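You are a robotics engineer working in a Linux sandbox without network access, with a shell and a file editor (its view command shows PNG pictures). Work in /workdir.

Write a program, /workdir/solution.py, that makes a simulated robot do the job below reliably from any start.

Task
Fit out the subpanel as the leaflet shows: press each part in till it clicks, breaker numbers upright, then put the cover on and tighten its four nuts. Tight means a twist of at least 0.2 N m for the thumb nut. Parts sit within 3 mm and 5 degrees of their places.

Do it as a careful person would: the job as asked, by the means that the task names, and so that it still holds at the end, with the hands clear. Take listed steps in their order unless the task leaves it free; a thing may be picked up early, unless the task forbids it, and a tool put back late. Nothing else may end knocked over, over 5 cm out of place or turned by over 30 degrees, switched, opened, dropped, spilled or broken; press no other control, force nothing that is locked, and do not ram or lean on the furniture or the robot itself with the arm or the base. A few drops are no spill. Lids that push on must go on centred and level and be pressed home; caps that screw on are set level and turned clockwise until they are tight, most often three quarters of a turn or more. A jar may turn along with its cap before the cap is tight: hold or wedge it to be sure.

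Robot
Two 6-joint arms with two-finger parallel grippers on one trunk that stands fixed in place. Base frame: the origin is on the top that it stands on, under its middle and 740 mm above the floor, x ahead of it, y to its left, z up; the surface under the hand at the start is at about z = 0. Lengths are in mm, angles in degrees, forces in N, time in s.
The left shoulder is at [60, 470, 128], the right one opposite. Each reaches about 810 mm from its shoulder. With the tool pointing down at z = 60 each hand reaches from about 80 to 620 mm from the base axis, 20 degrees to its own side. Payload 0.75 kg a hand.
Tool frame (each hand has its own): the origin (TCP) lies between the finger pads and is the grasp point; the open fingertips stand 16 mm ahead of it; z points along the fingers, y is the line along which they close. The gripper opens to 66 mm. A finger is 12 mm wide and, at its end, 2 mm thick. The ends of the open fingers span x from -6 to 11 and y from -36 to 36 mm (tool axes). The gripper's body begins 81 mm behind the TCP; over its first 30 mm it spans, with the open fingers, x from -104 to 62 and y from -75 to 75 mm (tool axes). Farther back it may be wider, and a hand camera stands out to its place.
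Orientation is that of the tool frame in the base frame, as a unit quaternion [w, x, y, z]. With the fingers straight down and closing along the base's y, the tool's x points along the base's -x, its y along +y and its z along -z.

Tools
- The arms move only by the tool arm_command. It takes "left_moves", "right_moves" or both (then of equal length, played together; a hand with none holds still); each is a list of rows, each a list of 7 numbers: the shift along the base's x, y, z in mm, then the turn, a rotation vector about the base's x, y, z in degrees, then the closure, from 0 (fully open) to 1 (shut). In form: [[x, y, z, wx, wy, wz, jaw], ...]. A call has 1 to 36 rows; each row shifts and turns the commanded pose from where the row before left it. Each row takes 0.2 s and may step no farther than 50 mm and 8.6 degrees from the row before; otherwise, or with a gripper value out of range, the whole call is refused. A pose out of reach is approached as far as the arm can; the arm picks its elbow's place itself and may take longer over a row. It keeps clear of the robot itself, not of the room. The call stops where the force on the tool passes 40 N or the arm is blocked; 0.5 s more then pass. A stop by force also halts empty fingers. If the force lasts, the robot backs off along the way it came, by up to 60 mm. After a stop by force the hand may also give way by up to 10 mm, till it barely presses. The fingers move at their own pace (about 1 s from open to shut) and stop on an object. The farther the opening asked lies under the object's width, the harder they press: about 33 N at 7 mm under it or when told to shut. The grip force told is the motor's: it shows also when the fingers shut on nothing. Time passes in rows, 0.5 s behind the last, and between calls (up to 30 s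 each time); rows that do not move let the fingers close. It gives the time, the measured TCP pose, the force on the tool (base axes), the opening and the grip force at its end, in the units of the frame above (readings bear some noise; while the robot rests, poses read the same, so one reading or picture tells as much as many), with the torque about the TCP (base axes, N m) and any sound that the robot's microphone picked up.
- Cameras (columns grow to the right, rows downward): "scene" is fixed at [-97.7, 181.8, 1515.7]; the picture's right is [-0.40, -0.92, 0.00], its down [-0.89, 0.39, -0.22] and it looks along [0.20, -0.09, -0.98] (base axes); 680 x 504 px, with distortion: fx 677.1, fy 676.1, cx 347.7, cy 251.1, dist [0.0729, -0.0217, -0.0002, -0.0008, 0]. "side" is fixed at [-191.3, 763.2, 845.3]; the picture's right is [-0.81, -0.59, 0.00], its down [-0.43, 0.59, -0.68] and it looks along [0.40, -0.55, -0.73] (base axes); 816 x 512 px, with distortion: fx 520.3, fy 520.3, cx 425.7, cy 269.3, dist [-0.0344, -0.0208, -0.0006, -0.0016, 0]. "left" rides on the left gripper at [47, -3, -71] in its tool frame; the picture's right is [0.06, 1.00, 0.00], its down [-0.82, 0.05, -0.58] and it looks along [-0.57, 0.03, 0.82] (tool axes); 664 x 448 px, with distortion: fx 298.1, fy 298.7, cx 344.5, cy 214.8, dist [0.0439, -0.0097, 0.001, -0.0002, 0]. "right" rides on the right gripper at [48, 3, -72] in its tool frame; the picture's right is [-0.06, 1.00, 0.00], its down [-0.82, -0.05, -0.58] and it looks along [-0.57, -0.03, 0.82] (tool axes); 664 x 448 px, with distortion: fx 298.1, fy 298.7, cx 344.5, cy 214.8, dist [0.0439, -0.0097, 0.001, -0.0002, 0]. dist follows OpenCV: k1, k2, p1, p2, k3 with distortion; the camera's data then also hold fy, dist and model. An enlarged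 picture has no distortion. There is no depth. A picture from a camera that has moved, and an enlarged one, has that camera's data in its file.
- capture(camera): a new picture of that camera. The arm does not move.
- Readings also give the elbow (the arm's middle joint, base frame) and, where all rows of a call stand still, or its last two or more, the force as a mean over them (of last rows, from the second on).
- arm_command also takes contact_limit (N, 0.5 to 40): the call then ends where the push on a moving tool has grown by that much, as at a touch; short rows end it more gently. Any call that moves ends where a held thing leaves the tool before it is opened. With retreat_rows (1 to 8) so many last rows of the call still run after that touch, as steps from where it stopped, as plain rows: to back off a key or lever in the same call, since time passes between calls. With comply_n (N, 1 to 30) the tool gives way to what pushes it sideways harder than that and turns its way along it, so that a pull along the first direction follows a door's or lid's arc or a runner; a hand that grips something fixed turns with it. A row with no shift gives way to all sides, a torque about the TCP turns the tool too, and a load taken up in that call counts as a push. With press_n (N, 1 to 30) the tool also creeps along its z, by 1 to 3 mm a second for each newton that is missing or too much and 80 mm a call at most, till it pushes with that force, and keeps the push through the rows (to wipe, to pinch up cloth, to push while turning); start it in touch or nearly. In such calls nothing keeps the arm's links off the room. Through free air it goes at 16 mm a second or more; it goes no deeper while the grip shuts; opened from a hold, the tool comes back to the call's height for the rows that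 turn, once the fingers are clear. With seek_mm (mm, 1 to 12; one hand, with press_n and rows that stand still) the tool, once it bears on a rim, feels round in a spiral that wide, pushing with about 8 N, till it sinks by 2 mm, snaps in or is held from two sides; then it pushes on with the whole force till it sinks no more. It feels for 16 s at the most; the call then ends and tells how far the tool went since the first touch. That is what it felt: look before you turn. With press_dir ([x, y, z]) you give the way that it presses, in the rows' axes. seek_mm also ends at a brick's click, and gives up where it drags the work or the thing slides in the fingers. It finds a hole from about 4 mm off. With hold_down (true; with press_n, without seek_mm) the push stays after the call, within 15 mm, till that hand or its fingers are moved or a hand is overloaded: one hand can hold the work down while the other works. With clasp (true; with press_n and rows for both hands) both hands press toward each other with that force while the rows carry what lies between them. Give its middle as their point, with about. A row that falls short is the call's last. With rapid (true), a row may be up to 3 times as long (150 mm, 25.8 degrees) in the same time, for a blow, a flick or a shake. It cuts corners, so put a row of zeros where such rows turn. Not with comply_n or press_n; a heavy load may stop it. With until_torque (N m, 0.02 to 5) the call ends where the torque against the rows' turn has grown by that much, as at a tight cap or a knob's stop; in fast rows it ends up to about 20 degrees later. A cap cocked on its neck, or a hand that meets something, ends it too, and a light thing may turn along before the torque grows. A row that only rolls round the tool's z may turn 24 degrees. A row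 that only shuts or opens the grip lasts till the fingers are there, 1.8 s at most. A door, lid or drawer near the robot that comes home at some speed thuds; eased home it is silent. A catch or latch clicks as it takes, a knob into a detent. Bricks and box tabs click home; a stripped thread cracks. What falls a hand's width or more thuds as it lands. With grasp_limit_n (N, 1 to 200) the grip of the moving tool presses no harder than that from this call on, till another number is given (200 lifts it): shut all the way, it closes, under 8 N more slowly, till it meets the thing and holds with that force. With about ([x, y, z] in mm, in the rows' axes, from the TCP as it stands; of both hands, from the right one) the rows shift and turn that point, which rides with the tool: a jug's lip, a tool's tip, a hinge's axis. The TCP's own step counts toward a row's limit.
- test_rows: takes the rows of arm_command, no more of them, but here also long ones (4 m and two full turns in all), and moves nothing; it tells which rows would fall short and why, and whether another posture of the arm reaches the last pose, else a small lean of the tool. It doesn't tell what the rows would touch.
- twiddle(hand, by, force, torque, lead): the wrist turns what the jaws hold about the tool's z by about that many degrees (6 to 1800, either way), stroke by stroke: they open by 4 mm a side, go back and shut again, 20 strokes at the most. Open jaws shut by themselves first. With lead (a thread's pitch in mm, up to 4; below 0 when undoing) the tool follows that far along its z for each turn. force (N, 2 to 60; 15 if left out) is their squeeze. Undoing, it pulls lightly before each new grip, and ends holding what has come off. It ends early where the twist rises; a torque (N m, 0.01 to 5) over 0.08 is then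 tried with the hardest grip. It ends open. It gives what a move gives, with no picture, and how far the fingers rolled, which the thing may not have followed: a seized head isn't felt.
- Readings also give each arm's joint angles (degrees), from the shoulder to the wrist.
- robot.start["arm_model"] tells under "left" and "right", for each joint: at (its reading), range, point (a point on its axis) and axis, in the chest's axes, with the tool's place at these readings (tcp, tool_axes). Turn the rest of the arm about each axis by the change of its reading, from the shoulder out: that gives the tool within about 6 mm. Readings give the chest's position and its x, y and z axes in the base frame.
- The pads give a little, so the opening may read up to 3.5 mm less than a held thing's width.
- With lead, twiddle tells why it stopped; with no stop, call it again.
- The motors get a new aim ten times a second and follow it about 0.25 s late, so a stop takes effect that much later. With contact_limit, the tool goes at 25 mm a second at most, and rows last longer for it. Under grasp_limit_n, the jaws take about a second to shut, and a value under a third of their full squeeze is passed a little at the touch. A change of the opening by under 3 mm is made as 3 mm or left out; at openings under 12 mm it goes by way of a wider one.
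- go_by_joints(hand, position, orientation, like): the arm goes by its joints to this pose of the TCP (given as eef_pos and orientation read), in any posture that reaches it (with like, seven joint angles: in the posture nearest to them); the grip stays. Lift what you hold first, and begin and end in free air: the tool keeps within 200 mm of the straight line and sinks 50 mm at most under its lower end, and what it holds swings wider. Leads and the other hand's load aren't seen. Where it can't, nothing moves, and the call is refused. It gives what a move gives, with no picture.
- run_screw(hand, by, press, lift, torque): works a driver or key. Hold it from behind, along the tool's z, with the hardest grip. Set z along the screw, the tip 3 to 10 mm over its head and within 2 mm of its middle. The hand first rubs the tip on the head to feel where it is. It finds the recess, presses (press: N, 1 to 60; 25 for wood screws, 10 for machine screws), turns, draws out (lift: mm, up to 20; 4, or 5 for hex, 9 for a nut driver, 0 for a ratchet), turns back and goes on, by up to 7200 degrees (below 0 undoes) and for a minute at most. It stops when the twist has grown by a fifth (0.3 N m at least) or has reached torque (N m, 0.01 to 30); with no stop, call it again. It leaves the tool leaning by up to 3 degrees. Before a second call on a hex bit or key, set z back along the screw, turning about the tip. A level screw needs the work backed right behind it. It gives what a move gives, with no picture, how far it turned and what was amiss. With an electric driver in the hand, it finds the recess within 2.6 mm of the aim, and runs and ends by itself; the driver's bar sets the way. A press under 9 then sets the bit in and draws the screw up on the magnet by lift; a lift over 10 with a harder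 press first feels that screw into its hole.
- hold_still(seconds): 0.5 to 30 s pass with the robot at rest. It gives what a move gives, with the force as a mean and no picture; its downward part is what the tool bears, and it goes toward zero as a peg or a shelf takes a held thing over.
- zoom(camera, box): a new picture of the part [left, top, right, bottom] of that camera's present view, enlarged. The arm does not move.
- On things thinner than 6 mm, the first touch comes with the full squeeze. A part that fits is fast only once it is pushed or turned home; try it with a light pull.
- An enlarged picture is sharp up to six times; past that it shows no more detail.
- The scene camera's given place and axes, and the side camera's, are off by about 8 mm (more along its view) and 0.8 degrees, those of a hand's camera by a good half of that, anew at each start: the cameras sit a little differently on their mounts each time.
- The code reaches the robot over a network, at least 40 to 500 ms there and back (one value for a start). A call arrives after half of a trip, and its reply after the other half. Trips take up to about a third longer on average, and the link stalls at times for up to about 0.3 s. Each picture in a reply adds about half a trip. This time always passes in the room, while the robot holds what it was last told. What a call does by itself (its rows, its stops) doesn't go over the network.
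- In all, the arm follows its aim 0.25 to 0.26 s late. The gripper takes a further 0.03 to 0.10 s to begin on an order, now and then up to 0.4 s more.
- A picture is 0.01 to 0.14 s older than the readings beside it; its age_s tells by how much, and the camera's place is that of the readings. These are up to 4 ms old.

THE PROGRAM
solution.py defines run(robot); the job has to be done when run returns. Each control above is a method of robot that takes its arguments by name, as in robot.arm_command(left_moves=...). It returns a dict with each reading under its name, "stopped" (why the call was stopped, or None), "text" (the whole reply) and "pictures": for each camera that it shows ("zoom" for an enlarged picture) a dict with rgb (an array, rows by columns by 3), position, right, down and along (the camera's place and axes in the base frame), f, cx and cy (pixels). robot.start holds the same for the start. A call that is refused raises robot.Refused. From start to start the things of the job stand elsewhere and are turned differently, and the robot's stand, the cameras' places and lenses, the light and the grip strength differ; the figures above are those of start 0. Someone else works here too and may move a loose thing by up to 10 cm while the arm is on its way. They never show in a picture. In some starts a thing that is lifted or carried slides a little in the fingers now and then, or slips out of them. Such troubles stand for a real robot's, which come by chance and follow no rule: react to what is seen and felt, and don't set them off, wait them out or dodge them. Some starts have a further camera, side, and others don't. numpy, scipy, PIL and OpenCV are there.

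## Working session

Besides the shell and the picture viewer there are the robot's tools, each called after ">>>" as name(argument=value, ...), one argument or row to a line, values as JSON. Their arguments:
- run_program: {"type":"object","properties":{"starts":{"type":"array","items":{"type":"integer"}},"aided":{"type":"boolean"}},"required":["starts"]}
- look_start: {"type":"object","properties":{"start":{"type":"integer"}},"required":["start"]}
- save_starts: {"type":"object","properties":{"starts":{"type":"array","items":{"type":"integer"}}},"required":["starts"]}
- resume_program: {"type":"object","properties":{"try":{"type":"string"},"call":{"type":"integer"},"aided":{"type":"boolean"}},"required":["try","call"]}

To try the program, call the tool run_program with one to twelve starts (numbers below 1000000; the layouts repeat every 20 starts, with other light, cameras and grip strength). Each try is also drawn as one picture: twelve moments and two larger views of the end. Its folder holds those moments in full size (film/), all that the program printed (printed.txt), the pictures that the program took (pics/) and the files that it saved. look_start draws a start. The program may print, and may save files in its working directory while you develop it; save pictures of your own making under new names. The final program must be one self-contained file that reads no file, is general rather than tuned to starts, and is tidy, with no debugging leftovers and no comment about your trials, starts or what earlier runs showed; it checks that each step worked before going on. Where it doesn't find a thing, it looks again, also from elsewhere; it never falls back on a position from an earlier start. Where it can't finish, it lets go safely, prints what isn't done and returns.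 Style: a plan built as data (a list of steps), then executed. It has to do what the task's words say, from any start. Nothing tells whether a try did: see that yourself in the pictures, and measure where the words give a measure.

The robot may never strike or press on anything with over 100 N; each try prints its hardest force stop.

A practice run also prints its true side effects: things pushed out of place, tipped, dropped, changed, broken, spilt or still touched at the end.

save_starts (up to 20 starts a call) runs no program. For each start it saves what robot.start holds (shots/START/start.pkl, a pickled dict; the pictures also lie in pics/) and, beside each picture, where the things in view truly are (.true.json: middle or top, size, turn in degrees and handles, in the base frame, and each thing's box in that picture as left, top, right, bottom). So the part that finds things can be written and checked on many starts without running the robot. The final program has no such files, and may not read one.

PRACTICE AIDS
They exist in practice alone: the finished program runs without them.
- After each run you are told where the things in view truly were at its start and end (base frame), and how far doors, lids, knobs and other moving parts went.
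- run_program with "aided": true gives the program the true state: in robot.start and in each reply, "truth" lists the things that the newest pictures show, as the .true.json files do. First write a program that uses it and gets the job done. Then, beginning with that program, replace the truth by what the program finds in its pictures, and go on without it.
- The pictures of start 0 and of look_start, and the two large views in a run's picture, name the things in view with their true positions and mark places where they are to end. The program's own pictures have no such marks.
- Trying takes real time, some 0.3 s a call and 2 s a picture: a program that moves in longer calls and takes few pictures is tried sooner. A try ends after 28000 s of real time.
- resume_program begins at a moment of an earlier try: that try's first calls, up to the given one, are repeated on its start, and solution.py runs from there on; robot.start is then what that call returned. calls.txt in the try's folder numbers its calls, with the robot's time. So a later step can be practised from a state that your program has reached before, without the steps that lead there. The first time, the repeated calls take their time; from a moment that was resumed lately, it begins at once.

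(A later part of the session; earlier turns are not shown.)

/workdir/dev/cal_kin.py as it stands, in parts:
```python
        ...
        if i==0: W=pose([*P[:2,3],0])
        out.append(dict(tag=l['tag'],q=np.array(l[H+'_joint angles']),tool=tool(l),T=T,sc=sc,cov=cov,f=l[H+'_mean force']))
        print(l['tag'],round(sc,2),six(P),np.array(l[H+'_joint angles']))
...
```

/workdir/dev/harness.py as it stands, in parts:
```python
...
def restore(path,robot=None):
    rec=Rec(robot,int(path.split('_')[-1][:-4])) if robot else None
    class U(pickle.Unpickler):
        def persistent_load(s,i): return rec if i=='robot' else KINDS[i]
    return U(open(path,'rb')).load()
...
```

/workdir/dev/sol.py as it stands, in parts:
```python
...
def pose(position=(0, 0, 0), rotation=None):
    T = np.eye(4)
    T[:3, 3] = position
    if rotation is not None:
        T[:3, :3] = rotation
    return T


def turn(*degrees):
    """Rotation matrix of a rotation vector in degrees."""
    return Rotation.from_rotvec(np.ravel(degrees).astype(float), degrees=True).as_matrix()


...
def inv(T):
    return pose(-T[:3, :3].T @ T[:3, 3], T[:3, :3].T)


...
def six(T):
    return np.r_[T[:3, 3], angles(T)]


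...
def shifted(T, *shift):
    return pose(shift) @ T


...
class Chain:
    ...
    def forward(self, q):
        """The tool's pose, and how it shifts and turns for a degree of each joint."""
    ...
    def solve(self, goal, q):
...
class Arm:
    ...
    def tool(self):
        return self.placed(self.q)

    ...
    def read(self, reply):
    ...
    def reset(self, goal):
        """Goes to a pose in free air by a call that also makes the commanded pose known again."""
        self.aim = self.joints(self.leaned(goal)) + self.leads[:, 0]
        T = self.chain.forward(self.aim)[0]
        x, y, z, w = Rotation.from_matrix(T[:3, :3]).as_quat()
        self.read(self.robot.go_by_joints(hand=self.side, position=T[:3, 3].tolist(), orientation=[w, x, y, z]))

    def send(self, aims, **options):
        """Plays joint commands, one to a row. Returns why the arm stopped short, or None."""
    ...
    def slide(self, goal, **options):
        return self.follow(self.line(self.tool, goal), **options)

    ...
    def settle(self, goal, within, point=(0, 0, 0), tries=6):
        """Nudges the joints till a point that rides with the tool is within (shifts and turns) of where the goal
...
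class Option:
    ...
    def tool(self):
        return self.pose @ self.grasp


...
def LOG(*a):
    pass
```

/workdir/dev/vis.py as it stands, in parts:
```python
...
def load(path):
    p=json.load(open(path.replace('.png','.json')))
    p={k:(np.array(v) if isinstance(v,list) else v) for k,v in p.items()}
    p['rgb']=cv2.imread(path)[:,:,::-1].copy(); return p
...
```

```bash
cd /workdir; cat runs/013*/log.txt | cut -c1-260
```

```text
#51 spot bushing 0.94 0.94 [-0.09 -0.11 -0.14  0.   -0.    0.86]
#52 settle right [ 0.59 -0.33 -0.11  0.13  0.03 -0.  ]
#53 settle right [ 0.47  0.41 -0.7   0.03 -0.12  0.01]
#54 gripped bushing 30.8 [ 0.79 -0.48 -0.12 -0.33  0.23  0.02]
#56 hold bushing 0.91 [ 0.06  0.51 -0.76 -0.3   0.02 -0.  ] [   0.99   -0.06   29.46  127.15 -127.18   -0.13] [0.07 0.14 0.27 0.6  0.68 0.01]
#58 hold bushing 0.93 [-0.13 -0.    0.38  0.27  0.16  0.  ] [   0.99    0.07   29.08  127.21 -127.24    0.34] [0.08 0.15 0.28 0.58 0.82 0.01]
#58 settle right [-1.42  0.84 -9.74 -0.2   0.28 -0.05]
#59 settle right [-0.31 -0.47 -0.5   0.01 -0.2   0.1 ]
#59 checkpoint bushing
#59 hover [-0.47  0.31 12.5  -0.2  -0.01 -0.1 ] [-0.1, -0.2, 0.1] 30.8
#60 press 8 [-0.52  0.    1.08 -0.27  0.06 -0.16] [0.0, -2.5, 12.0] 30.8
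#61 press 18 [-0.67  0.19  0.97 -0.16  0.31 -0.17] [-2.2, -5.6, 17.7] 30.8
#62 >> arm_command None ['heard: snap']
#62 press 30 [ 0.03  0.73 -4.34  0.05  0.44 -0.17] [-4.0, -9.4, 29.4] 30.4
#63 hold bushing 0.96 [ 0.41  0.28  3.56  1.11 -1.01  0.  ] [   0.71   -0.35   25.52 -126.27  126.29   -0.45] [0.09 0.24 0.36 0.91 0.92 0.01]
#64 open [-5.06  1.   -4.12  0.41  1.48 -0.17] [-3.8, -8.7, 25.1] 40.2
#65 up [ 3.08 -3.29 41.48 -0.74 -0.81 -0.12] [-1.4, 1.1, -1.0] 40.6
#68 after 0.94 [ 0.06  0.13  0.01 -0.66  0.55  0.  ]
#70 spot neutral bar 0.78 0.95 [-0.99  7.1   0.26 -0.01 -0.   -0.38]
#71 settle right [ 0.27  0.7  -0.37 -0.07 -0.07  0.39]
#72 settle right [-0.23 -0.28  0.43 -0.05 -0.04 -0.17]
#73 gripped neutral bar 9.0 [ 0.09  0.67  0.74  0.2   0.03 -0.53]
#75 hold neutral bar 0.66 [ 0.44 -0.27  0.32 -0.53 -1.34  0.  ] [   2.28   -0.44   31.25 -127.02  126.64    2.03] [0.09 0.15 0.42 0.55 0.89 0.35]
#77 hold neutral bar 0.4 [-0.22 -0.73 -1.27 -1.68  1.01  0.11] [   3.02   -0.25   32.52  126.46 -126.26   -2.76] [0.12 0.31 1.7  0.86 0.68 0.31]
#77 settle right [ 0.56  2.13 -0.7   2.02 -1.37  0.07]
#78 settle right [ 0.86  0.5   6.51  0.55 -0.22 -0.19]
#79 settle right [ 0.96  0.27  6.3   0.33 -0.25 -0.04]
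#80 settle right [ 1.21  0.1   3.4  -0.03 -0.11  0.13]
#81 settle right [ 1.33  0.59  1.73 -0.03  0.02  0.1 ]
#82 settle right [-0.13  0.76 -0.86  0.08  0.29  0.03]
#83 settle right [-1.12 -0.72 -2.03 -0.25  0.57  0.33]
#84 settle right [ 0.86 -0.17  0.31 -0.08 -0.06  0.12]
#85 settle right [ 1.63  0.54  2.58  0.23 -0.3  -0.09]
#85 checkpoint neutral bar
#85 hover [-1.62 -0.54  4.42 -0.23  0.3   0.09] [-1.3, -1.6, -0.3] 9.0
#86 press 8 [ 0.06  0.66 -0.21  0.02 -0.01  0.21] [-2.9, -2.7, 10.0] 9.0
#87 press 18 [ 0.09  0.77 -0.32  0.27 -0.24  0.2 ] [-5.2, -6.4, 17.6] 9.0
#88 press 30 [ 0.23  0.93 -0.54  0.5  -0.44  0.24] [-10.5, -13.4, 30.1] 9.0
#89 hold neutral bar 0.47 [-1.39 -0.58  2.35  2.8   1.24  1.03] [   3.5     1.16   30.17  126.11 -128.16    1.71] [0.11 0.16 0.65 0.71 0.93 0.35]
#90 >> arm_command None ['heard: snap']
#90 open [ 5.41  0.89 -1.18  0.87 -1.3   0.06] [-7.5, -9.9, 27.1] 19.9
#91 up [ 0.71 -3.42 34.67 -0.81  0.47 -0.15] [0.9, 0.8, -1.1] 18.7
#94 after 0.59 [-0.78 -0.29  0.35 -1.33 -0.81  0.45]
#96 spot lug cover 0.69 0.99 [ 0.51 -0.82  0.05 -0.01 -0.02 -0.91]
#97 settle right [-2.06  0.87 -6.16  0.19  0.52 -0.17]
#98 settle right [ 6.62 -1.17  0.25 -0.43 -1.9   0.26]
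#99 settle right [ 0.33  0.48  1.6   0.05 -0.31 -0.4 ]
#100 settle right [-1.27  0.53 -0.27  0.09  0.24  0.04]
#101 gripped lug cover 23.4 [-0.74  1.23  0.7  -0.32 -0.23  0.26]
#103 hold lug cover 0.81 [ 0.05  1.13 -1.47  0.78  0.09 -0.  ] [   2.25   -0.05   27.73 -127.04  127.12   -0.75] [0.09 0.25 0.44 0.82 0.61 0.01]
#105 hold lug cover 0.87 [ 0.02 -0.23  0.56 -0.37  0.19 -0.  ] [   2.49   -0.07   27.17  127.16 -127.23    0.55] [0.09 0.18 0.36 0.54 0.55 0.01]
#105 settle right [ 1.53  0.54 -7.22  0.13 -0.76 -0.09]
#106 settle right [ 0.86  0.55  1.77  0.43 -0.91 -0.09]
#107 settle right [-0.15  0.12 -0.47  0.09 -0.42  0.17]
#107 checkpoint lug cover
#107 hover [ 0.16  0.12 19.47 -0.43  0.02 -0.17] [2.3, 1.8, -0.6] 23.4
#108 press 8 [-1.29  3.93 14.8   0.93  0.65 -0.17] [-0.3, -0.7, 7.2] 23.4
#109 press 18 [-0.31  4.66  9.39  1.45  0.84 -0.23] [-6.1, -5.9, 18.8] 23.4
#110 press 30 [-0.33  7.91  2.34  2.43  1.28 -0.35] [-8.8, -8.6, 25.5] 22.2
#111 hold lug cover 0.75 [  0.21  -7.02   7.28 -12.96  -0.67  -0.  ] [   9.53   -0.32   19.91  120.58 -120.74  -13.89] [0.09 0.27 0.38 0.74 0.53 0.01]
#112 open [ -1.87   7.03 -11.78   2.08   1.21  -0.31] [-3.2, -2.1, 17.0] 33.5
#113 up [ 0.66  1.08 41.17  0.29  0.4  -0.36] [-0.2, 0.5, -1.3] 33.1
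#116 after 0.51 [ 0.32  1.73  0.53  0.82 -0.31  0.01]
#118 spot double breaker 0.74 0.95 [-0.82  1.64 -1.96  0.13  0.1  -0.07]
#119 settle right [-0.06  0.05  0.26  0.03  0.26  0.12]
#120 settle right [-1.05 -0.34 -0.51 -0.01 -0.08  0.1 ]
#121 gripped double breaker 43.7 [-0.98 -0.68  0.   -0.02 -0.11 -0.05]
#123 hold double breaker 0.84 [ 0.11  0.12 -1.38 -0.51 -0.13 -0.28] [   2.43   -0.12   65.39  127.33 -126.93   -0.8 ] [0.09 0.08 0.13 0.13 0.25 0.09]
#125 hold double breaker 0.55 [ 0.91 -0.34  0.81 -0.4  -1.04  0.13] [   2.76   -1.02   64.57 -127.15  127.04    2.4 ] [0.1  0.1  0.18 0.2  0.35 0.16]
#125 settle right [-0.2   0.87 -3.2   0.7   0.7  -0.22]
#126 settle right [-0.12 -1.87  0.16  0.31  0.74 -0.23]
#127 settle right [ 1.15  1.61  2.04  1.18  0.36 -0.06]
#128 settle right [0.48 0.94 1.96 1.03 0.51 0.16]
#129 settle right [ 1.06  1.21  1.84  1.09  0.43 -0.28]
#130 settle right [ 0.33  0.27  1.86  0.86  0.56 -0.04]
#131 settle right [ 0.46  0.41  1.66  0.89  0.53 -0.05]
#132 settle right [ 0.97  0.94  1.45  1.01  0.44 -0.05]
#133 settle right [-1.16 -0.71 -0.91  0.73  0.86  0.23]
#133 checkpoint double breaker
#133 hover [ 1.16  0.71 11.91 -0.73 -0.86 -0.23] [1.2, 0.3, -3.9] 43.7
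#134 press 8 [ 4.61  6.28  9.36  0.82 -1.91 -0.41] [-1.4, 0.4, 5.0] 43.7
#135 press 18 [ 6.03 10.12  8.57  2.1  -2.77 -0.35] [-2.9, -2.7, 15.6] 43.7
#136 press 30 [ 7.6  20.6   7.69  4.13 -3.9  -0.09] [-5.8, -4.7, 30.3] 43.7
#137 hold double breaker 0.37 [-2.12 -4.45  3.09 -4.31  2.63  1.79] [   7.16    1.18   61.46  122.1  -125.72   -4.16] [0.09 0.15 0.2  0.48 0.36 0.31]
#138 open [ 7.71 25.25  7.59  4.99 -4.1  -0.09] [-3.6, 0.1, 22.4] 50.3
#139 up [ 4.    6.63 41.01  0.9  -1.95 -0.41] [0.1, 0.1, -2.2] 51.5
#142 after 0.15 [-1.05 -0.12  0.4  -0.17 -1.02 -0.02]
```

```bash
cd /workdir
cat > solution.py <<'EOF'
import sys; sys.path.insert(0,'/workdir/dev')
from harness import *
from sol import *
from harness import LOG
def run(robot):
    job,x=restore('/workdir/runs/013_start1/ck_133.pkl',robot)
    arm=job.arms[1]; held,goal,th=x['held'],x['goal'],x['th']; e=6.5
    def rep(tag): LOG(tag,six(inv(goal)@arm.tool@held),arm.reply.get(arm.side+'_mean force',arm.reply[arm.side+'_force']),arm.reply[arm.side+'_moment'],'lead',arm.aim-arm.q)
    arm.slide(shifted(goal@inv(held),2.5,0,e+1),speed=10); rep('over')
    base=arm.aim.copy(); J=arm.chain.forward(arm.q)[1]
    for F in ([0,0,-4],[0,0,-8],[0,0,-14],[0,0,-20],[0,0,-26],[3,0,-26],[0,3,-26],[0,-3,-26],[0,0,-10],[0,0,0]):
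        tau=J[:3].T@F*57.3/1000
        a=base+tau/np.array([1.4,1.4,1.4,.4,.4,.2])
        arm.send([(arm.aim+a)/2,a,a,a,a,a]); rep(F)
        J2=arm.chain.forward(arm.q)[1]; LOG('   tau',J2.T@np.r_[np.array(arm.reply['right_mean force'])*57.3/1000,arm.reply['right_moment']])
    for d in ((1.5,0),(-1.5,1)):
        arm.reset(shifted(goal@inv(held),0,0,e+15))
        arm.settle(shifted(goal@inv(held),*d,e+1),(.6,.6,1.5,1,1,.7),held[:3,3],3); rep('hover')
        arm.send([arm.aim]*2,press_n=8,seek_mm=4); rep('seek')
EOF
```

```text
(no output)
```

>>> resume_program(
  try="013_start1",
  call=133,
)

```text
start 1: the program crashed; ended at 210 s after 5 calls; force stops 2, the hardest at 47 N; side effects: subpanel main is still touched; picture: runs/014_start1/film.png
truly, at the start (base frame, mm): panel cover middle [262.0, 230.0, 13.0], turned -113.0 degrees; cable bushing middle [505.0, -328.0, 11.0], turned -85.0 degrees; cable bushing middle [508.0, -384.0, 11.0], turned -105.0 degrees; cable bushing middle [506.0, -480.0, 11.0], turned -95.0 degrees; neutral bar middle [254.0, -615.0, 13.0], turned -35.0 degrees; ground bar middle [346.0, -613.0, 13.0], turned -23.0 degrees; lug cover middle [554.0, -539.0, 12.0], turned -82.0 degrees; lug cover middle [554.0, -597.0, 12.0], turned -119.0 degrees; double breaker middle [360.0, -515.0, 35.0], turned -101.0 degrees; red breaker middle [231.0, -538.0, 35.0], turned -85.0 degrees; blue breaker middle [384.0, -428.0, 35.0], turned -97.0 degrees; yellow breaker middle [195.0, -364.0, 35.0], turned -80.0 degrees; red breaker middle [232.0, -465.0, 35.0], turned -81.0 degrees; red breaker middle [275.0, -416.0, 35.0], turned -91.0 degrees; blue breaker middle [346.0, -366.0, 35.0], turned -87.0 degrees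; thumb nut middle [521.0, 18.0, 8.0], turned -65.0 degrees
truly, at the end (base frame, mm): panel cover middle [262.0, 230.0, 13.0], turned -113.0 degrees; cable bushing middle [505.0, -328.0, 11.0], turned -85.0 degrees; cable bushing middle [508.0, -384.0, 11.0], turned -105.0 degrees; cable bushing middle [258.0, -75.0, 16.0], turned -99.0 degrees; neutral bar middle [416.0, -64.0, 27.0], turned 90.0 degrees; ground bar middle [346.0, -613.0, 13.0], turned -23.0 degrees; lug cover middle [554.0, -539.0, 12.0], turned -82.0 degrees; lug cover middle [418.0, -128.0, 36.0], turned -94.0 degrees; double breaker middle [335.0, -71.0, 55.0], turned -90.0 degrees; red breaker middle [231.0, -538.0, 35.0], turned -85.0 degrees; blue breaker middle [384.0, -428.0, 35.0], turned -97.0 degrees; yellow breaker middle [195.0, -364.0, 35.0], turned -80.0 degrees; red breaker middle [232.0, -465.0, 35.0], turned -81.0 degrees; red breaker middle [275.0, -416.0, 35.0], turned -91.0 degrees; blue breaker middle [346.0, -366.0, 35.0], turned -87.0 degrees; thumb nut middle [521.0, 18.0, 8.0], turned -65.0 degrees
Traceback (most recent call last):
  File "solution.py", line 15, in run
    J2=arm.chain.forward(arm.q)[1]; LOG('   tau',J2.T@np.r_[np.array(arm.reply['right_mean force'])*57.3/1000,arm.reply['right_moment']])
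                                                                     ~~~~~~~~~^^^^^^^^^^^^^^^^^^^^
KeyError: 'right_mean force'
```

```bash
cd /workdir; cat runs/014*/log.txt | cut -c1-300; cat > dev/showq.py <<'EOF'
from harness import *
from sol import *
d,side,a,b=sys.argv[1],sys.argv[2],int(sys.argv[3]),int(sys.argv[4])
job,_=restore(sys.argv[5]); arm=[x for x in job.arms if x.side==side][0]; print(arm.leads.T)
f=open(d+'/replies.pkl','rb'); aim=arm.chain.forward(arm.aim)[0]; qa=arm.aim; prev=arm.q
while True:
    try: n,k,args,r=pickle.load(f)
    except EOFError: break
    if k=='arm_command' and side+'_moves' in args:
        for row in args[side+'_moves']: aim=pose(aim[:3,3]+row[:3],turn(row[3:6])@aim[:3,:3])
    elif k=='go_by_joints' and args['hand']==side:
        w,x,y,z=args['orientation']; aim=pose(args['position'],Rotation.from_quat((x,y,z,w)).as_matrix())
    else: continue
    arm.read(r); q=arm.chain.solve(aim,arm.q)
    if a<=n<=b: print(n,len(args.get(side+'_moves',[])),'daim',q-qa,'dq',arm.q-prev,'lead',q-arm.q)
    qa,prev=q,arm.q
EOF
cd dev; python showq.py ../runs/013_start1 right 69 85 ../runs/012_start1/ck_49.pkl;  python showq.py ../runs/013_start1 right 124 133 ../runs/012_start1/ck_49.pkl
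```

```text
#134 >> arm_command None ['stops so far: 1, the hardest at 40 N']
#134 over [ 0.3  -1.45  6.04 -0.39  0.41 -0.04] [0.7, 0.4, -0.9] [0.02, -0.03, -0.03] lead [-0.4  -0.73 -0.07  0.22 -0.23 -0.3 ]
#135 >> arm_command None ['stops so far: 1, the hardest at 40 N']
#135 [0, 0, -4] [ 0.02 -0.78 -0.42 -0.21  0.65  0.07] [1.32, 3.05, 6.18] [0.21, -0.29, -0.02] lead [-0.31  0.26  0.18 -0.1   0.75  0.01]
#135    tau [ 0.29 -3.5  -3.02  0.02 -0.98  0.02]
#136 >> arm_command None ['stops so far: 1, the hardest at 40 N']
#136 [0, 0, -8] [-0.71 -0.92 -1.22 -0.53  0.78  0.22] [0.68, 4.15, 17.94] [0.11, -0.51, 0.02] lead [-0.42  1.4   1.27 -0.    0.39  0.02]
#136    tau [ 0.89 -9.32 -6.6   0.   -1.1  -0.02]
#137 >> arm_command None ['heard: snap', 'stops so far: 1, the hardest at 40 N']
#137 [0, 0, -14] [-0.93  0.31 -2.23 -0.56  0.53  0.2 ] [1.82, 5.54, 34.9] [-0.07, -0.59, -0.07] lead [-0.64  3.37  2.53  0.22  0.61 -0.27]
#137    tau [  0.72 -17.61 -11.88  -0.19  -1.33   0.08]
#138 >> arm_command stopped in row 3 (right hand): the force on the tool passed its limit at 47 N (the readings are from after the stop); the commanded pose is now the measured one ['stops so far: 2, the hardest at 47 N', 'stopped in row 3 (right hand): the force on the tool passed its limit at 47 N
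#138 [0, 0, -20] [-0.82  0.22 -2.13 -0.56  0.53  0.19] [-1.0, 0.2, 0.1] [-0.14, -1.03, -0.21] lead [-0.07 -1.47 -0.55  0.09  0.06  0.01]
[[ 0.   -0.62 -0.51  0.03  0.11  0.  ]
 [ 0.33  0.52  0.48  0.13  0.07  0.37]]
69 20 daim [-100.47  -38.33   44.63   -0.41   -6.22  -65.51] dq [-100.3   -40.18   44.2    -0.59   -6.28  -65.28] lead [-0.18  0.07 -0.07  0.14 -0.39 -0.28]
71 3 daim [  0.01   9.26   6.25  -0.02 -14.52   1.02] dq [ -0.09   9.33   6.12   0.03 -14.4    0.63] lead [-0.08  0.    0.06  0.09 -0.51  0.12]
72 3 daim [ 0.55  3.29  2.08 -0.03 -5.41 -0.75] dq [ 0.24  3.39  2.1  -0.01 -5.53 -0.3 ] lead [ 0.23 -0.1   0.04  0.07 -0.39 -0.33]
73 1 daim [ 0. -0.  0. -0. -0.  0.] dq [ 0.25  0.    0.08 -0.29 -0.12  0.1 ] lead [-0.02 -0.1  -0.04  0.36 -0.28 -0.43]
74 5 daim [ 0.02 -7.97 -5.85 -0.2  10.34  0.28] dq [ 0.03 -7.37 -4.85  0.11 10.02 -0.07] lead [-0.03 -0.7  -1.04  0.04  0.04 -0.08]
76 24 daim [ 84.88  58.34 -77.44   1.59  23.41 -40.78] dq [ 84.86  57.98 -78.05   1.6   23.41 -40.31] lead [-0.01 -0.34 -0.44  0.03  0.04 -0.55]
78 2 daim [ 0.   -2.53  4.23  0.44 -4.65 -0.2 ] dq [ 0.04 -1.14  3.64  0.1  -4.27 -0.39] lead [-0.05 -1.74  0.15  0.36 -0.34 -0.37]
79 1 daim [-0.   -0.63  0.    0.   -0.    0.78] dq [-0.05 -0.13  0.2   0.17 -0.22  0.07] lead [ 0.   -2.24 -0.05  0.19 -0.13  0.34]
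80 1 daim [ 0.   -0.37  0.   -0.   -0.    0.  ] dq [-0.02 -0.51  0.38  0.13 -0.23  0.1 ] lead [ 0.02 -2.1  -0.43  0.06  0.1   0.24]
81 1 daim [ 0.   -0.32  0.   -0.24 -0.    0.  ] dq [ 0.02 -0.28  0.18 -0.1   0.01  0.01] lead [ 0.01 -2.14 -0.61 -0.09  0.09  0.23]
82 1 daim [-0.   -0.   -0.71 -0.1  -0.   -0.  ] dq [-0.01 -0.02 -0.46 -0.29  0.39 -0.01] lead [ 0.02 -2.11 -0.86  0.09 -0.31  0.24]
83 1 daim [-0.    0.   -0.    0.36  0.   -0.  ] dq [ 0.02 -0.06 -0.11  0.   -0.28  0.32] lead [-0.01 -2.05 -0.75  0.45 -0.03 -0.08]
84 2 daim [ 0.    1.87 -0.   -0.    0.47 -0.63] dq [-0.04  0.24  0.02  0.38  0.3  -0.32] lead [ 0.03 -0.42 -0.77  0.07  0.14 -0.39]
85 1 daim [ 0.   -0.    0.   -0.23 -0.    0.  ] dq [ 0.02  0.25 -0.03 -0.02  0.17 -0.18] lead [ 0.01 -0.68 -0.75 -0.14 -0.03 -0.21]
[[ 0.   -0.62 -0.51  0.03  0.11  0.  ]
 [ 0.33  0.52  0.48  0.13  0.07  0.37]]
124 16 daim [ 63.2   35.35 -44.38   0.62  12.37  52.09] dq [ 63.43  34.69 -45.15   0.67  12.33  51.9 ] lead [-0.09 -0.6  -0.38  0.04  0.2   0.04]
126 1 daim [-0.    0.37  0.    0.48 -0.76 -0.  ] dq [ 0.01  0.27  0.25  0.19 -0.85 -0.01] lead [-0.1  -0.5  -0.62  0.33  0.28  0.04]
127 1 daim [ 0.   -0.    0.   -0.57  0.65  0.45] dq [-0.01  0.24 -0.03 -0.19  0.72  0.22] lead [-0.09 -0.75 -0.6  -0.06  0.22  0.27]
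128 1 daim [ 0.   -1.14  0.   -0.   -0.4   0.  ] dq [-0.   -0.01  0.   -0.04 -0.2   0.22] lead [-0.09 -1.87 -0.6  -0.02  0.02  0.05]
129 1 daim [ 0.   -0.31  0.   -0.   -0.   -0.6 ] dq [ 0.02 -0.03  0.03  0.03  0.1  -0.42] lead [-0.11 -2.15 -0.63 -0.05 -0.08 -0.12]
130 1 daim [-0.   -0.09  0.    0.   -0.1   0.68] dq [-0.02  0.   -0.    0.03 -0.26  0.2 ] lead [-0.09 -2.24 -0.63 -0.08  0.08  0.35]
131 1 daim [ 0.   -0.09  0.    0.   -0.    0.  ] dq [ 0.   -0.01 -0.02  0.    0.07  0.  ] lead [-0.09 -2.31 -0.6  -0.08  0.01  0.35]
132 1 daim [ 0.   -0.09  0.    0.   -0.    0.  ] dq [ 0.01 -0.01 -0.02  0.01  0.18  0.  ] lead [-0.1  -2.39 -0.59 -0.09 -0.17  0.34]
133 1 daim [ 0.   -0.   -0.85 -0.   -0.   -0.  ] dq [ 0.   -0.04 -0.41 -0.19 -0.03  0.32] lead [-0.1  -2.35 -1.03  0.1  -0.14  0.02]
```

```bash
cd /workdir && wc -l src/*.py dev/*.py && cat src/a0_head.py src/a_geo.py
```

```text
    13 src/a0_head.py
   322 src/a_geo.py
    98 src/b_models.py
     5 src/build.py
   120 src/c_find.py
   275 src/d_arm.py
   261 src/e_job.py
    20 dev/base.py
    13 dev/cal2.py
    24 dev/cal_fing.py
    21 dev/cal_kin.py
    41 dev/cal_kin2.py
    22 dev/cal_panel.py
    31 dev/cal_parts.py
    13 dev/dbg.py
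   292 dev/geo.py
    38 dev/harness.py
    34 dev/kin.py
   119 dev/models.py
    16 dev/showq.py
  1093 dev/sol.py
    31 dev/t_col.py
    21 dev/t_find.py
    15 dev/t_route.py
    32 dev/vis.py
  2970 total
"""Fits out the subpanel: bushings, bars, lug covers, breakers, the cover and its four thumb nuts.

Lengths are in mm, angles in degrees, forces in N. Poses are 4 x 4 matrices in the base frame.
"""
from dataclasses import dataclass, field
from functools import lru_cache

import cv2
import numpy as np
from scipy.optimize import least_squares
from scipy.spatial.transform import Rotation


# ---------------------------------------------------------------- poses

def pose(position=(0, 0, 0), rotation=None):
    T = np.eye(4)
    T[:3, 3] = position
    if rotation is not None:
        T[:3, :3] = rotation
    return T


def turn(*degrees):
    """Rotation matrix of a rotation vector in degrees."""
    return Rotation.from_rotvec(np.ravel(degrees).astype(float), degrees=True).as_matrix()


def angles(R):
    return Rotation.from_matrix(R[:3, :3]).as_rotvec(degrees=True)


def inv(T):
    return pose(-T[:3, :3].T @ T[:3, 3], T[:3, :3].T)


def apply(T, points):
    return np.asarray(points, float) @ T[:3, :3].T + T[:3, 3]


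def nudge(six):
    return pose(six[:3], turn(six[3:]))


def six(T):
    return np.r_[T[:3, 3], angles(T)]


def gap(A, B):
    """The shift and turn, in base axes, that lead from pose A to pose B."""
    return np.r_[B[:3, 3] - A[:3, 3], angles(B[:3, :3] @ A[:3, :3].T)]


def shifted(T, *shift):
    return pose(shift) @ T


def level(x, y, yaw=0.0, z=0.0):
    return pose((x, y, z), turn(0, 0, yaw))


def yaw_of(T):
    return np.degrees(np.arctan2(T[1, 0], T[0, 0]))


def square(axes):
    """The rotation nearest to these three axes."""
    u, _, v = np.linalg.svd(np.array(axes, float).T)
    return u @ v


def unit(v):
    return v / np.maximum(np.linalg.norm(v, axis=-1, keepdims=True), 1e-9)


# ---------------------------------------------------------------- shapes

def tone(rgb):
    """Colours in a space where a change of light is only an offset: brightness and two hues."""
    mix = np.array([[0.2, 0.2, 0.2], [0.7, -0.7, 0.0], [0.4, 0.4, -0.8]], np.float32)
    return np.log(np.asarray(rgb, np.float32) + 14) @ mix.T


BOX_EDGES = [(a, a | bit) for bit in (1, 2, 4) for a in range(8) if not a & bit]
BOX_FACES = [(0, 2, 6, 4), (1, 3, 7, 5), (0, 1, 5, 4), (2, 3, 7, 6), (0, 1, 3, 2), (4, 5, 7, 6)]


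def box(x, y, z, colour, weight=1.0):
    return np.array([(a, b, c) for c in z for b in y for a in x], float), colour, weight


class Shape:
    """Six-sided blocks (8 corners, colour, weight) and upright drums (x, y, radius, low, high, colour, weight)."""

    def __init__(self, blocks=(), drums=(), spacing=3.0, counts=None):
        self.corners = np.array([b[0] for b in blocks], float).reshape(-1, 8, 3)
        self.drums = np.array([d[:5] for d in drums], float).reshape(-1, 5)
        solids = list(blocks) + list(drums)
        self.colours = np.array([s[-2] for s in solids], float)
        self.weights = np.array([s[-1] for s in solids], float)
        faces = self.corners[:, BOX_FACES]
        normals = unit(np.cross(faces[:, :, 2] - faces[:, :, 0], faces[:, :, 3] - faces[:, :, 1]))
        outward = faces.mean(2) - self.corners.mean(1)[:, None]
        self.normals = normals * np.sign((normals * outward).sum(-1, keepdims=True))
        self.offsets = (self.normals * faces.mean(2)).sum(-1)
        self.counts = []
        points, tangents, owner = [], [], []

        def steps(length):
            n = counts[len(self.counts)] if counts else max(1, int(round(length / spacing)))
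            self.counts.append(n)
            return (np.arange(n)[:, None] + 0.5) / n

        for i, c in enumerate(self.corners):
            for a, b in BOX_EDGES:
                t = steps(np.linalg.norm(c[b] - c[a]))
                points.append(c[a] + t * (c[b] - c[a]))
                tangents.append(np.tile(unit(c[b] - c[a]), (len(t), 1)))
                owner += [i] * len(t)
        for i, (x, y, r, low, high) in enumerate(self.drums):
            for z in (low, high):
                a = 2 * np.pi * steps(2 * np.pi * r + 10 * spacing)[:, 0]
                points.append(np.c_[x + r * np.cos(a), y + r * np.sin(a), z + 0 * a])
                tangents.append(np.c_[-np.sin(a), np.cos(a), 0 * a])
                owner += [len(self.corners) + i] * len(a)
        self.points, self.tangents, self.owner = np.vstack(points), np.vstack(tangents), np.array(owner)

    def outline(self, eye):
        """Points on the edges, with the drums' flanks as seen from eye: places, directions, weights."""
        points, tangents, owner = [self.points], [self.tangents], [self.owner]
        for i, (x, y, r, low, high) in enumerate(self.drums):
            away = np.hypot(eye[0] - x, eye[1] - y)
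            side = np.arccos(min(r / max(away, 1e-6), 1.0))
            a = np.arctan2(eye[1] - y, eye[0] - x) + np.repeat([side, -side], 5)
            z = np.tile(low + (high - low) * np.linspace(0.15, 0.85, 5), 2)
            points.append(np.c_[x + r * np.cos(a), y + r * np.sin(a), z])
            tangents.append(np.tile([0.0, 0.0, 1.0], (10, 1)))
            owner.append(np.full(10, len(self.corners) + i))
        return np.vstack(points), np.vstack(tangents), self.weights[np.concatenate(owner)]

    def distance(self, points):
        """About how far the nearest of the points lies outside the shape."""
        nearest = [(np.einsum("bfk,nk->nbf", self.normals, points) - self.offsets).max(-1).min(initial=np.inf)]
        for x, y, r, low, high in self.drums:
            aside = np.hypot(points[:, 0] - x, points[:, 1] - y) - r
            nearest.append(np.max([aside, low - points[:, 2], points[:, 2] - high], 0).min())
        return min(nearest)

    def cast(self, eye, rays):
        """Where rays from eye first meet the shape: distance, solid and surface normal."""
        n, rays = len(rays), np.where(np.abs(rays) < 1e-9, 1e-9, rays)
        depth, solid, normal = np.full(n, np.inf), np.zeros(n, int), np.zeros((n, 3))
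        for i, (normals, offsets) in enumerate(zip(self.normals, self.offsets)):
            rate = normals @ rays.T
            t = (offsets - normals @ eye)[:, None] / np.where(np.abs(rate) < 1e-12, 1e-12, rate)
            entry = np.where(rate < 0, t, -np.inf)
            near, far = entry.max(0), np.where(rate >= 0, t, np.inf).min(0)
            hit = (near <= far) & (near > 0) & (near < depth)
            depth[hit], solid[hit], normal[hit] = near[hit], i, normals[entry[:, hit].argmax(0)]
        flat = (rays[:, :2] ** 2).sum(1)
        for i, (x, y, r, low, high) in enumerate(self.drums):
            off = eye[:2] - (x, y)
            middle = -(rays[:, :2] @ off) / flat
            half = middle ** 2 - (off @ off - r * r) / flat
            root = np.sqrt(np.maximum(half, 0))
            a, b = (low - eye[2]) / rays[:, 2], (high - eye[2]) / rays[:, 2]
            near = np.maximum(middle - root, np.minimum(a, b))
            hit = (half > 0) & (near <= np.minimum(middle + root, np.maximum(a, b))) & (near > 0) & (near < depth)
            flank = np.c_[(off + near[hit, None] * rays[hit, :2]) / r, np.zeros(hit.sum())]
            lid = np.outer(-np.sign(rays[hit, 2]), (0, 0, 1))
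            depth[hit], solid[hit] = near[hit], len(self.corners) + i
            normal[hit] = np.where((near > middle - root)[hit, None], lid, flank)
        return depth, solid, normal


# ---------------------------------------------------------------- pictures

class Picture:
    """A camera's picture with its lens; poses are those of things in the camera's frame."""

    def __init__(self, data):
        self.rgb = np.asarray(data["rgb"])
        self.size = np.array(self.rgb.shape[1::-1])
        self.focal = np.array([data["f"], data.get("fy", data["f"])], float)
        self.centre = np.array([data["cx"], data["cy"]], float) + PIXEL_SHIFT
        self.dist = np.asarray(data.get("dist", np.zeros(5)), float)
        self.place = pose(data["position"], square([data["right"], data["down"], data["along"]]))
        self.blurred = {}

    def tones(self, blur):
        if blur not in self.blurred:
            self.blurred[blur] = tone(cv2.GaussianBlur(self.rgb.astype(np.float32), (0, 0), blur))
        return self.blurred[blur]

    def project(self, points):
        flat = points[..., :2] / np.maximum(points[..., 2:], 1e-3)
        x, y = flat[..., 0], flat[..., 1]
        k1, k2, p1, p2, k3 = self.dist
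        r2 = np.minimum(x * x + y * y, 3.0)
        gain = 1 + r2 * (k1 + r2 * (k2 + r2 * k3))
        bent = np.stack([x * gain + 2 * p1 * x * y + p2 * (r2 + 2 * x * x),
                         y * gain + 2 * p2 * x * y + p1 * (r2 + 2 * y * y)], -1)
        return bent * self.focal + self.centre

    def pixels(self, points):
        """Where points of the base frame show."""
        return self.project(apply(inv(self.place), points))

    def rays(self, pixels):
        points = np.ones(np.shape(pixels)[:-1] + (3,))
        points[..., :2] = (pixels - self.centre) / self.focal
        for _ in range(4):
            points[..., :2] += (pixels - self.project(points)) / self.focal
        return unit(points)

    def inside(self, pixels, margin=3):
        return ((pixels >= margin) & (pixels <= self.size - 1 - margin)).all(-1)

    def sample(self, image, pixels):
        grid = pixels.reshape(len(pixels), -1, 2).astype(np.float32)
        values = cv2.remap(image, grid, None, cv2.INTER_LINEAR, borderMode=cv2.BORDER_REPLICATE)
        return values.reshape(pixels.shape[:-1] + image.shape[2:])


PIXEL_SHIFT = -0.5
WOOD = (160, 138, 104)


def trace(scene, rays, up, ground=WOOD):
    """What rays of the camera meet in a scene of (shape, pose): distance and tone."""
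    depth, colour = np.full(len(rays), np.inf), np.tile(np.array(ground, float), (len(rays), 1))
    for shape, T in scene:
        back = inv(T)
        d, solid, normal = shape.cast(back[:3, 3], rays @ T[:3, :3])
        hit = d < depth
        light = 0.7 + 0.3 * np.clip(normal[hit] @ (back[:3, :3] @ up), 0, 1)
        depth[hit], colour[hit] = d[hit], shape.colours[solid[hit]] * light[:, None]
    return depth, tone(colour)


class Edges:
    """The edges of a shape that a picture should show, and the step of tone across each."""

    def __init__(self, picture, shape, T, others=(), up=None, gap=1.5, ground=WOOD):
        self.picture = picture
        scene, up = [(shape, T), *others], T[:3, 2] if up is None else up
        points, tangents, weights = shape.outline(inv(T)[:3, 3])
        seen = apply(T, points)
        index = np.flatnonzero((weights > 0) & (seen[:, 2] > 8) & picture.inside(picture.project(seen)))
        depth, _ = trace(scene, unit(seen[index]), up)
        index = index[depth > np.linalg.norm(seen[index], axis=1) - 0.15]
        self.points, self.tangents = points[index], tangents[index]
        pixels, normals = self.at(T)
        plus, minus = (trace(scene, picture.rays(pixels + s * gap * normals), up, ground)[1] for s in (1, -1))
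        keep = np.linalg.norm(plus - minus, axis=1) > 0.06
        self.index, self.steps = index[keep], (plus - minus)[keep]
        self.points, self.tangents, self.weights = points[self.index], tangents[self.index], weights[self.index]
        self.weights = self.weights * np.clip(np.linalg.norm(self.steps, axis=1) / 0.35, 0.25, 1)

    def at(self, T):
        pixels = self.picture.project(apply(T, self.points))
        along = unit(self.picture.project(apply(T, self.points + 0.1 * self.tangents)) - pixels)
        return pixels, along[:, ::-1] * (1, -1)

    def likeness(self, steps):
        """How well seen steps of tone (edges, trials, 3) agree with the expected ones, from -1 to 1."""
        want = self.steps[:, None]
        return 2 * (steps * want).sum(-1) / ((steps ** 2).sum(-1) + (want ** 2).sum(-1) + 0.005)

    def search(self, T, reach):
        """Looks across each edge for its step: the offsets found in pixels and how sure they are."""
        pixels, normals = self.at(T)
        blur = 0.7 if reach <= 5 else 1.2
        offsets = np.arange(-reach - 2, reach + 2.01, 0.5)
        strip = self.picture.sample(self.picture.tones(blur), pixels[:, None] + offsets[:, None] * normals[:, None])
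        slope = ((strip[:, 5:-3] - strip[:, 3:-5]) * unit(self.steps)[:, None]).sum(-1)
        alike = self.likeness(strip[:, 8:] - strip[:, :-8])
        offsets = offsets[4:-4]
        peak = (slope[:, 1:-1] >= slope[:, :-2]) & (slope[:, 1:-1] > slope[:, 2:]) & (slope[:, 1:-1] > 0.01)
        merit = peak * alike[:, 1:-1] * (1 - 0.5 * (offsets[1:-1] / reach) ** 2)
        best, rows = merit.argmax(1) + 1, np.arange(len(pixels))
        a, b, c = slope[rows, best - 1], slope[rows, best], slope[rows, best + 1]
        found = offsets[best] + 0.25 * np.clip((a - c) / np.minimum(a - 2 * b + c, -1e-9), -1, 1)
        sure = np.clip((alike[rows, best] - 0.25) / 0.4, 0, 1) * (merit.max(1) > 0)
        return pixels + found[:, None] * normals, normals, sure


def fit(picture, shape, T, spread, others=(), up=None, reaches=(8, 5, 3, 2), pivot=(0, 0, 0), prior=None, ground=WOOD):
    """Moves a shape onto its edges in the picture. spread is how far it may be off the prior along and
    about its own axes through pivot. Returns its pose, the share of its edges found and the covariance."""
    prior = T if prior is None else prior
    shift, score, covariance = pose(pivot), 0.0, np.diag(np.square(spread))
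    stiffness = np.diag(1 / np.square(spread))
    for i, reach in enumerate(reaches):
        if i % 2 == 0:
            edges = Edges(picture, shape, T, others, up, ground=ground)
            if len(edges.points) < 8:
                return T, 0.0, covariance
        goals, normals, sure = edges.search(T, reach)
        arms = edges.points - pivot
        for _ in range(4):
            seen = apply(T, edges.points)
            pixels = picture.project(seen)
            miss = ((goals - pixels) * normals).sum(1)
            slopes = np.stack([((picture.project(seen + 0.01 * T[:3, k]) - pixels) * normals).sum(1) * 100
                               for k in range(3)], 1)
            J = np.c_[slopes, np.radians(np.cross(arms, slopes))]
            w = edges.weights * sure / (1 + (miss / (0.3 * reach)) ** 2) ** 2
            normal = J.T @ (J * w[:, None]) + stiffness
            drift = six(inv(T @ shift) @ prior @ shift)
            T = T @ shift @ nudge(np.linalg.solve(normal, J.T @ (w * miss) + stiffness @ drift)) @ inv(shift)
        score = (edges.weights * sure * (np.abs(miss) < 1.2)).sum() / edges.weights.sum()
        covariance = np.linalg.inv(normal)
    return T, score, covariance


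def sweep(picture, shape, T, reach, rolls=(0,), others=(), up=None, step=2):
    """Slides the shape's edges over the picture, by turning the camera; returns the pose where they agree best."""
    edges = Edges(picture, shape, T, others, up, gap=2.5)
    if len(edges.points) < 8:
        return T
    keep = np.linspace(0, len(edges.points) - 1, min(len(edges.points), 250)).astype(int)
    edges.points, edges.tangents, edges.steps, edges.weights = (
        a[keep] for a in (edges.points, edges.tangents, edges.steps, edges.weights))
    ticks = np.degrees(np.arange(-reach, reach + 0.1, step) / picture.focal[0])
    turns = np.array([(a, b, c) for a in ticks for b in ticks for c in rolls])
    trials = Rotation.from_rotvec(turns, degrees=True).as_matrix()
    _, normals = edges.at(T)
    seen, tones, scores = apply(T, edges.points), picture.tones(1.5), []
    for chunk in np.array_split(trials, len(trials) // 2000 + 1):
        pixels = picture.project(np.einsum("kij,nj->nki", chunk, seen, optimize=True).astype(np.float32))
        across = 2.5 * normals[:, None]
        alike = edges.likeness(picture.sample(tones, pixels + across) - picture.sample(tones, pixels - across))
        scores.append(edges.weights @ np.maximum(alike, 0))
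    return pose(rotation=trials[np.concatenate(scores).argmax()]) @ T
```

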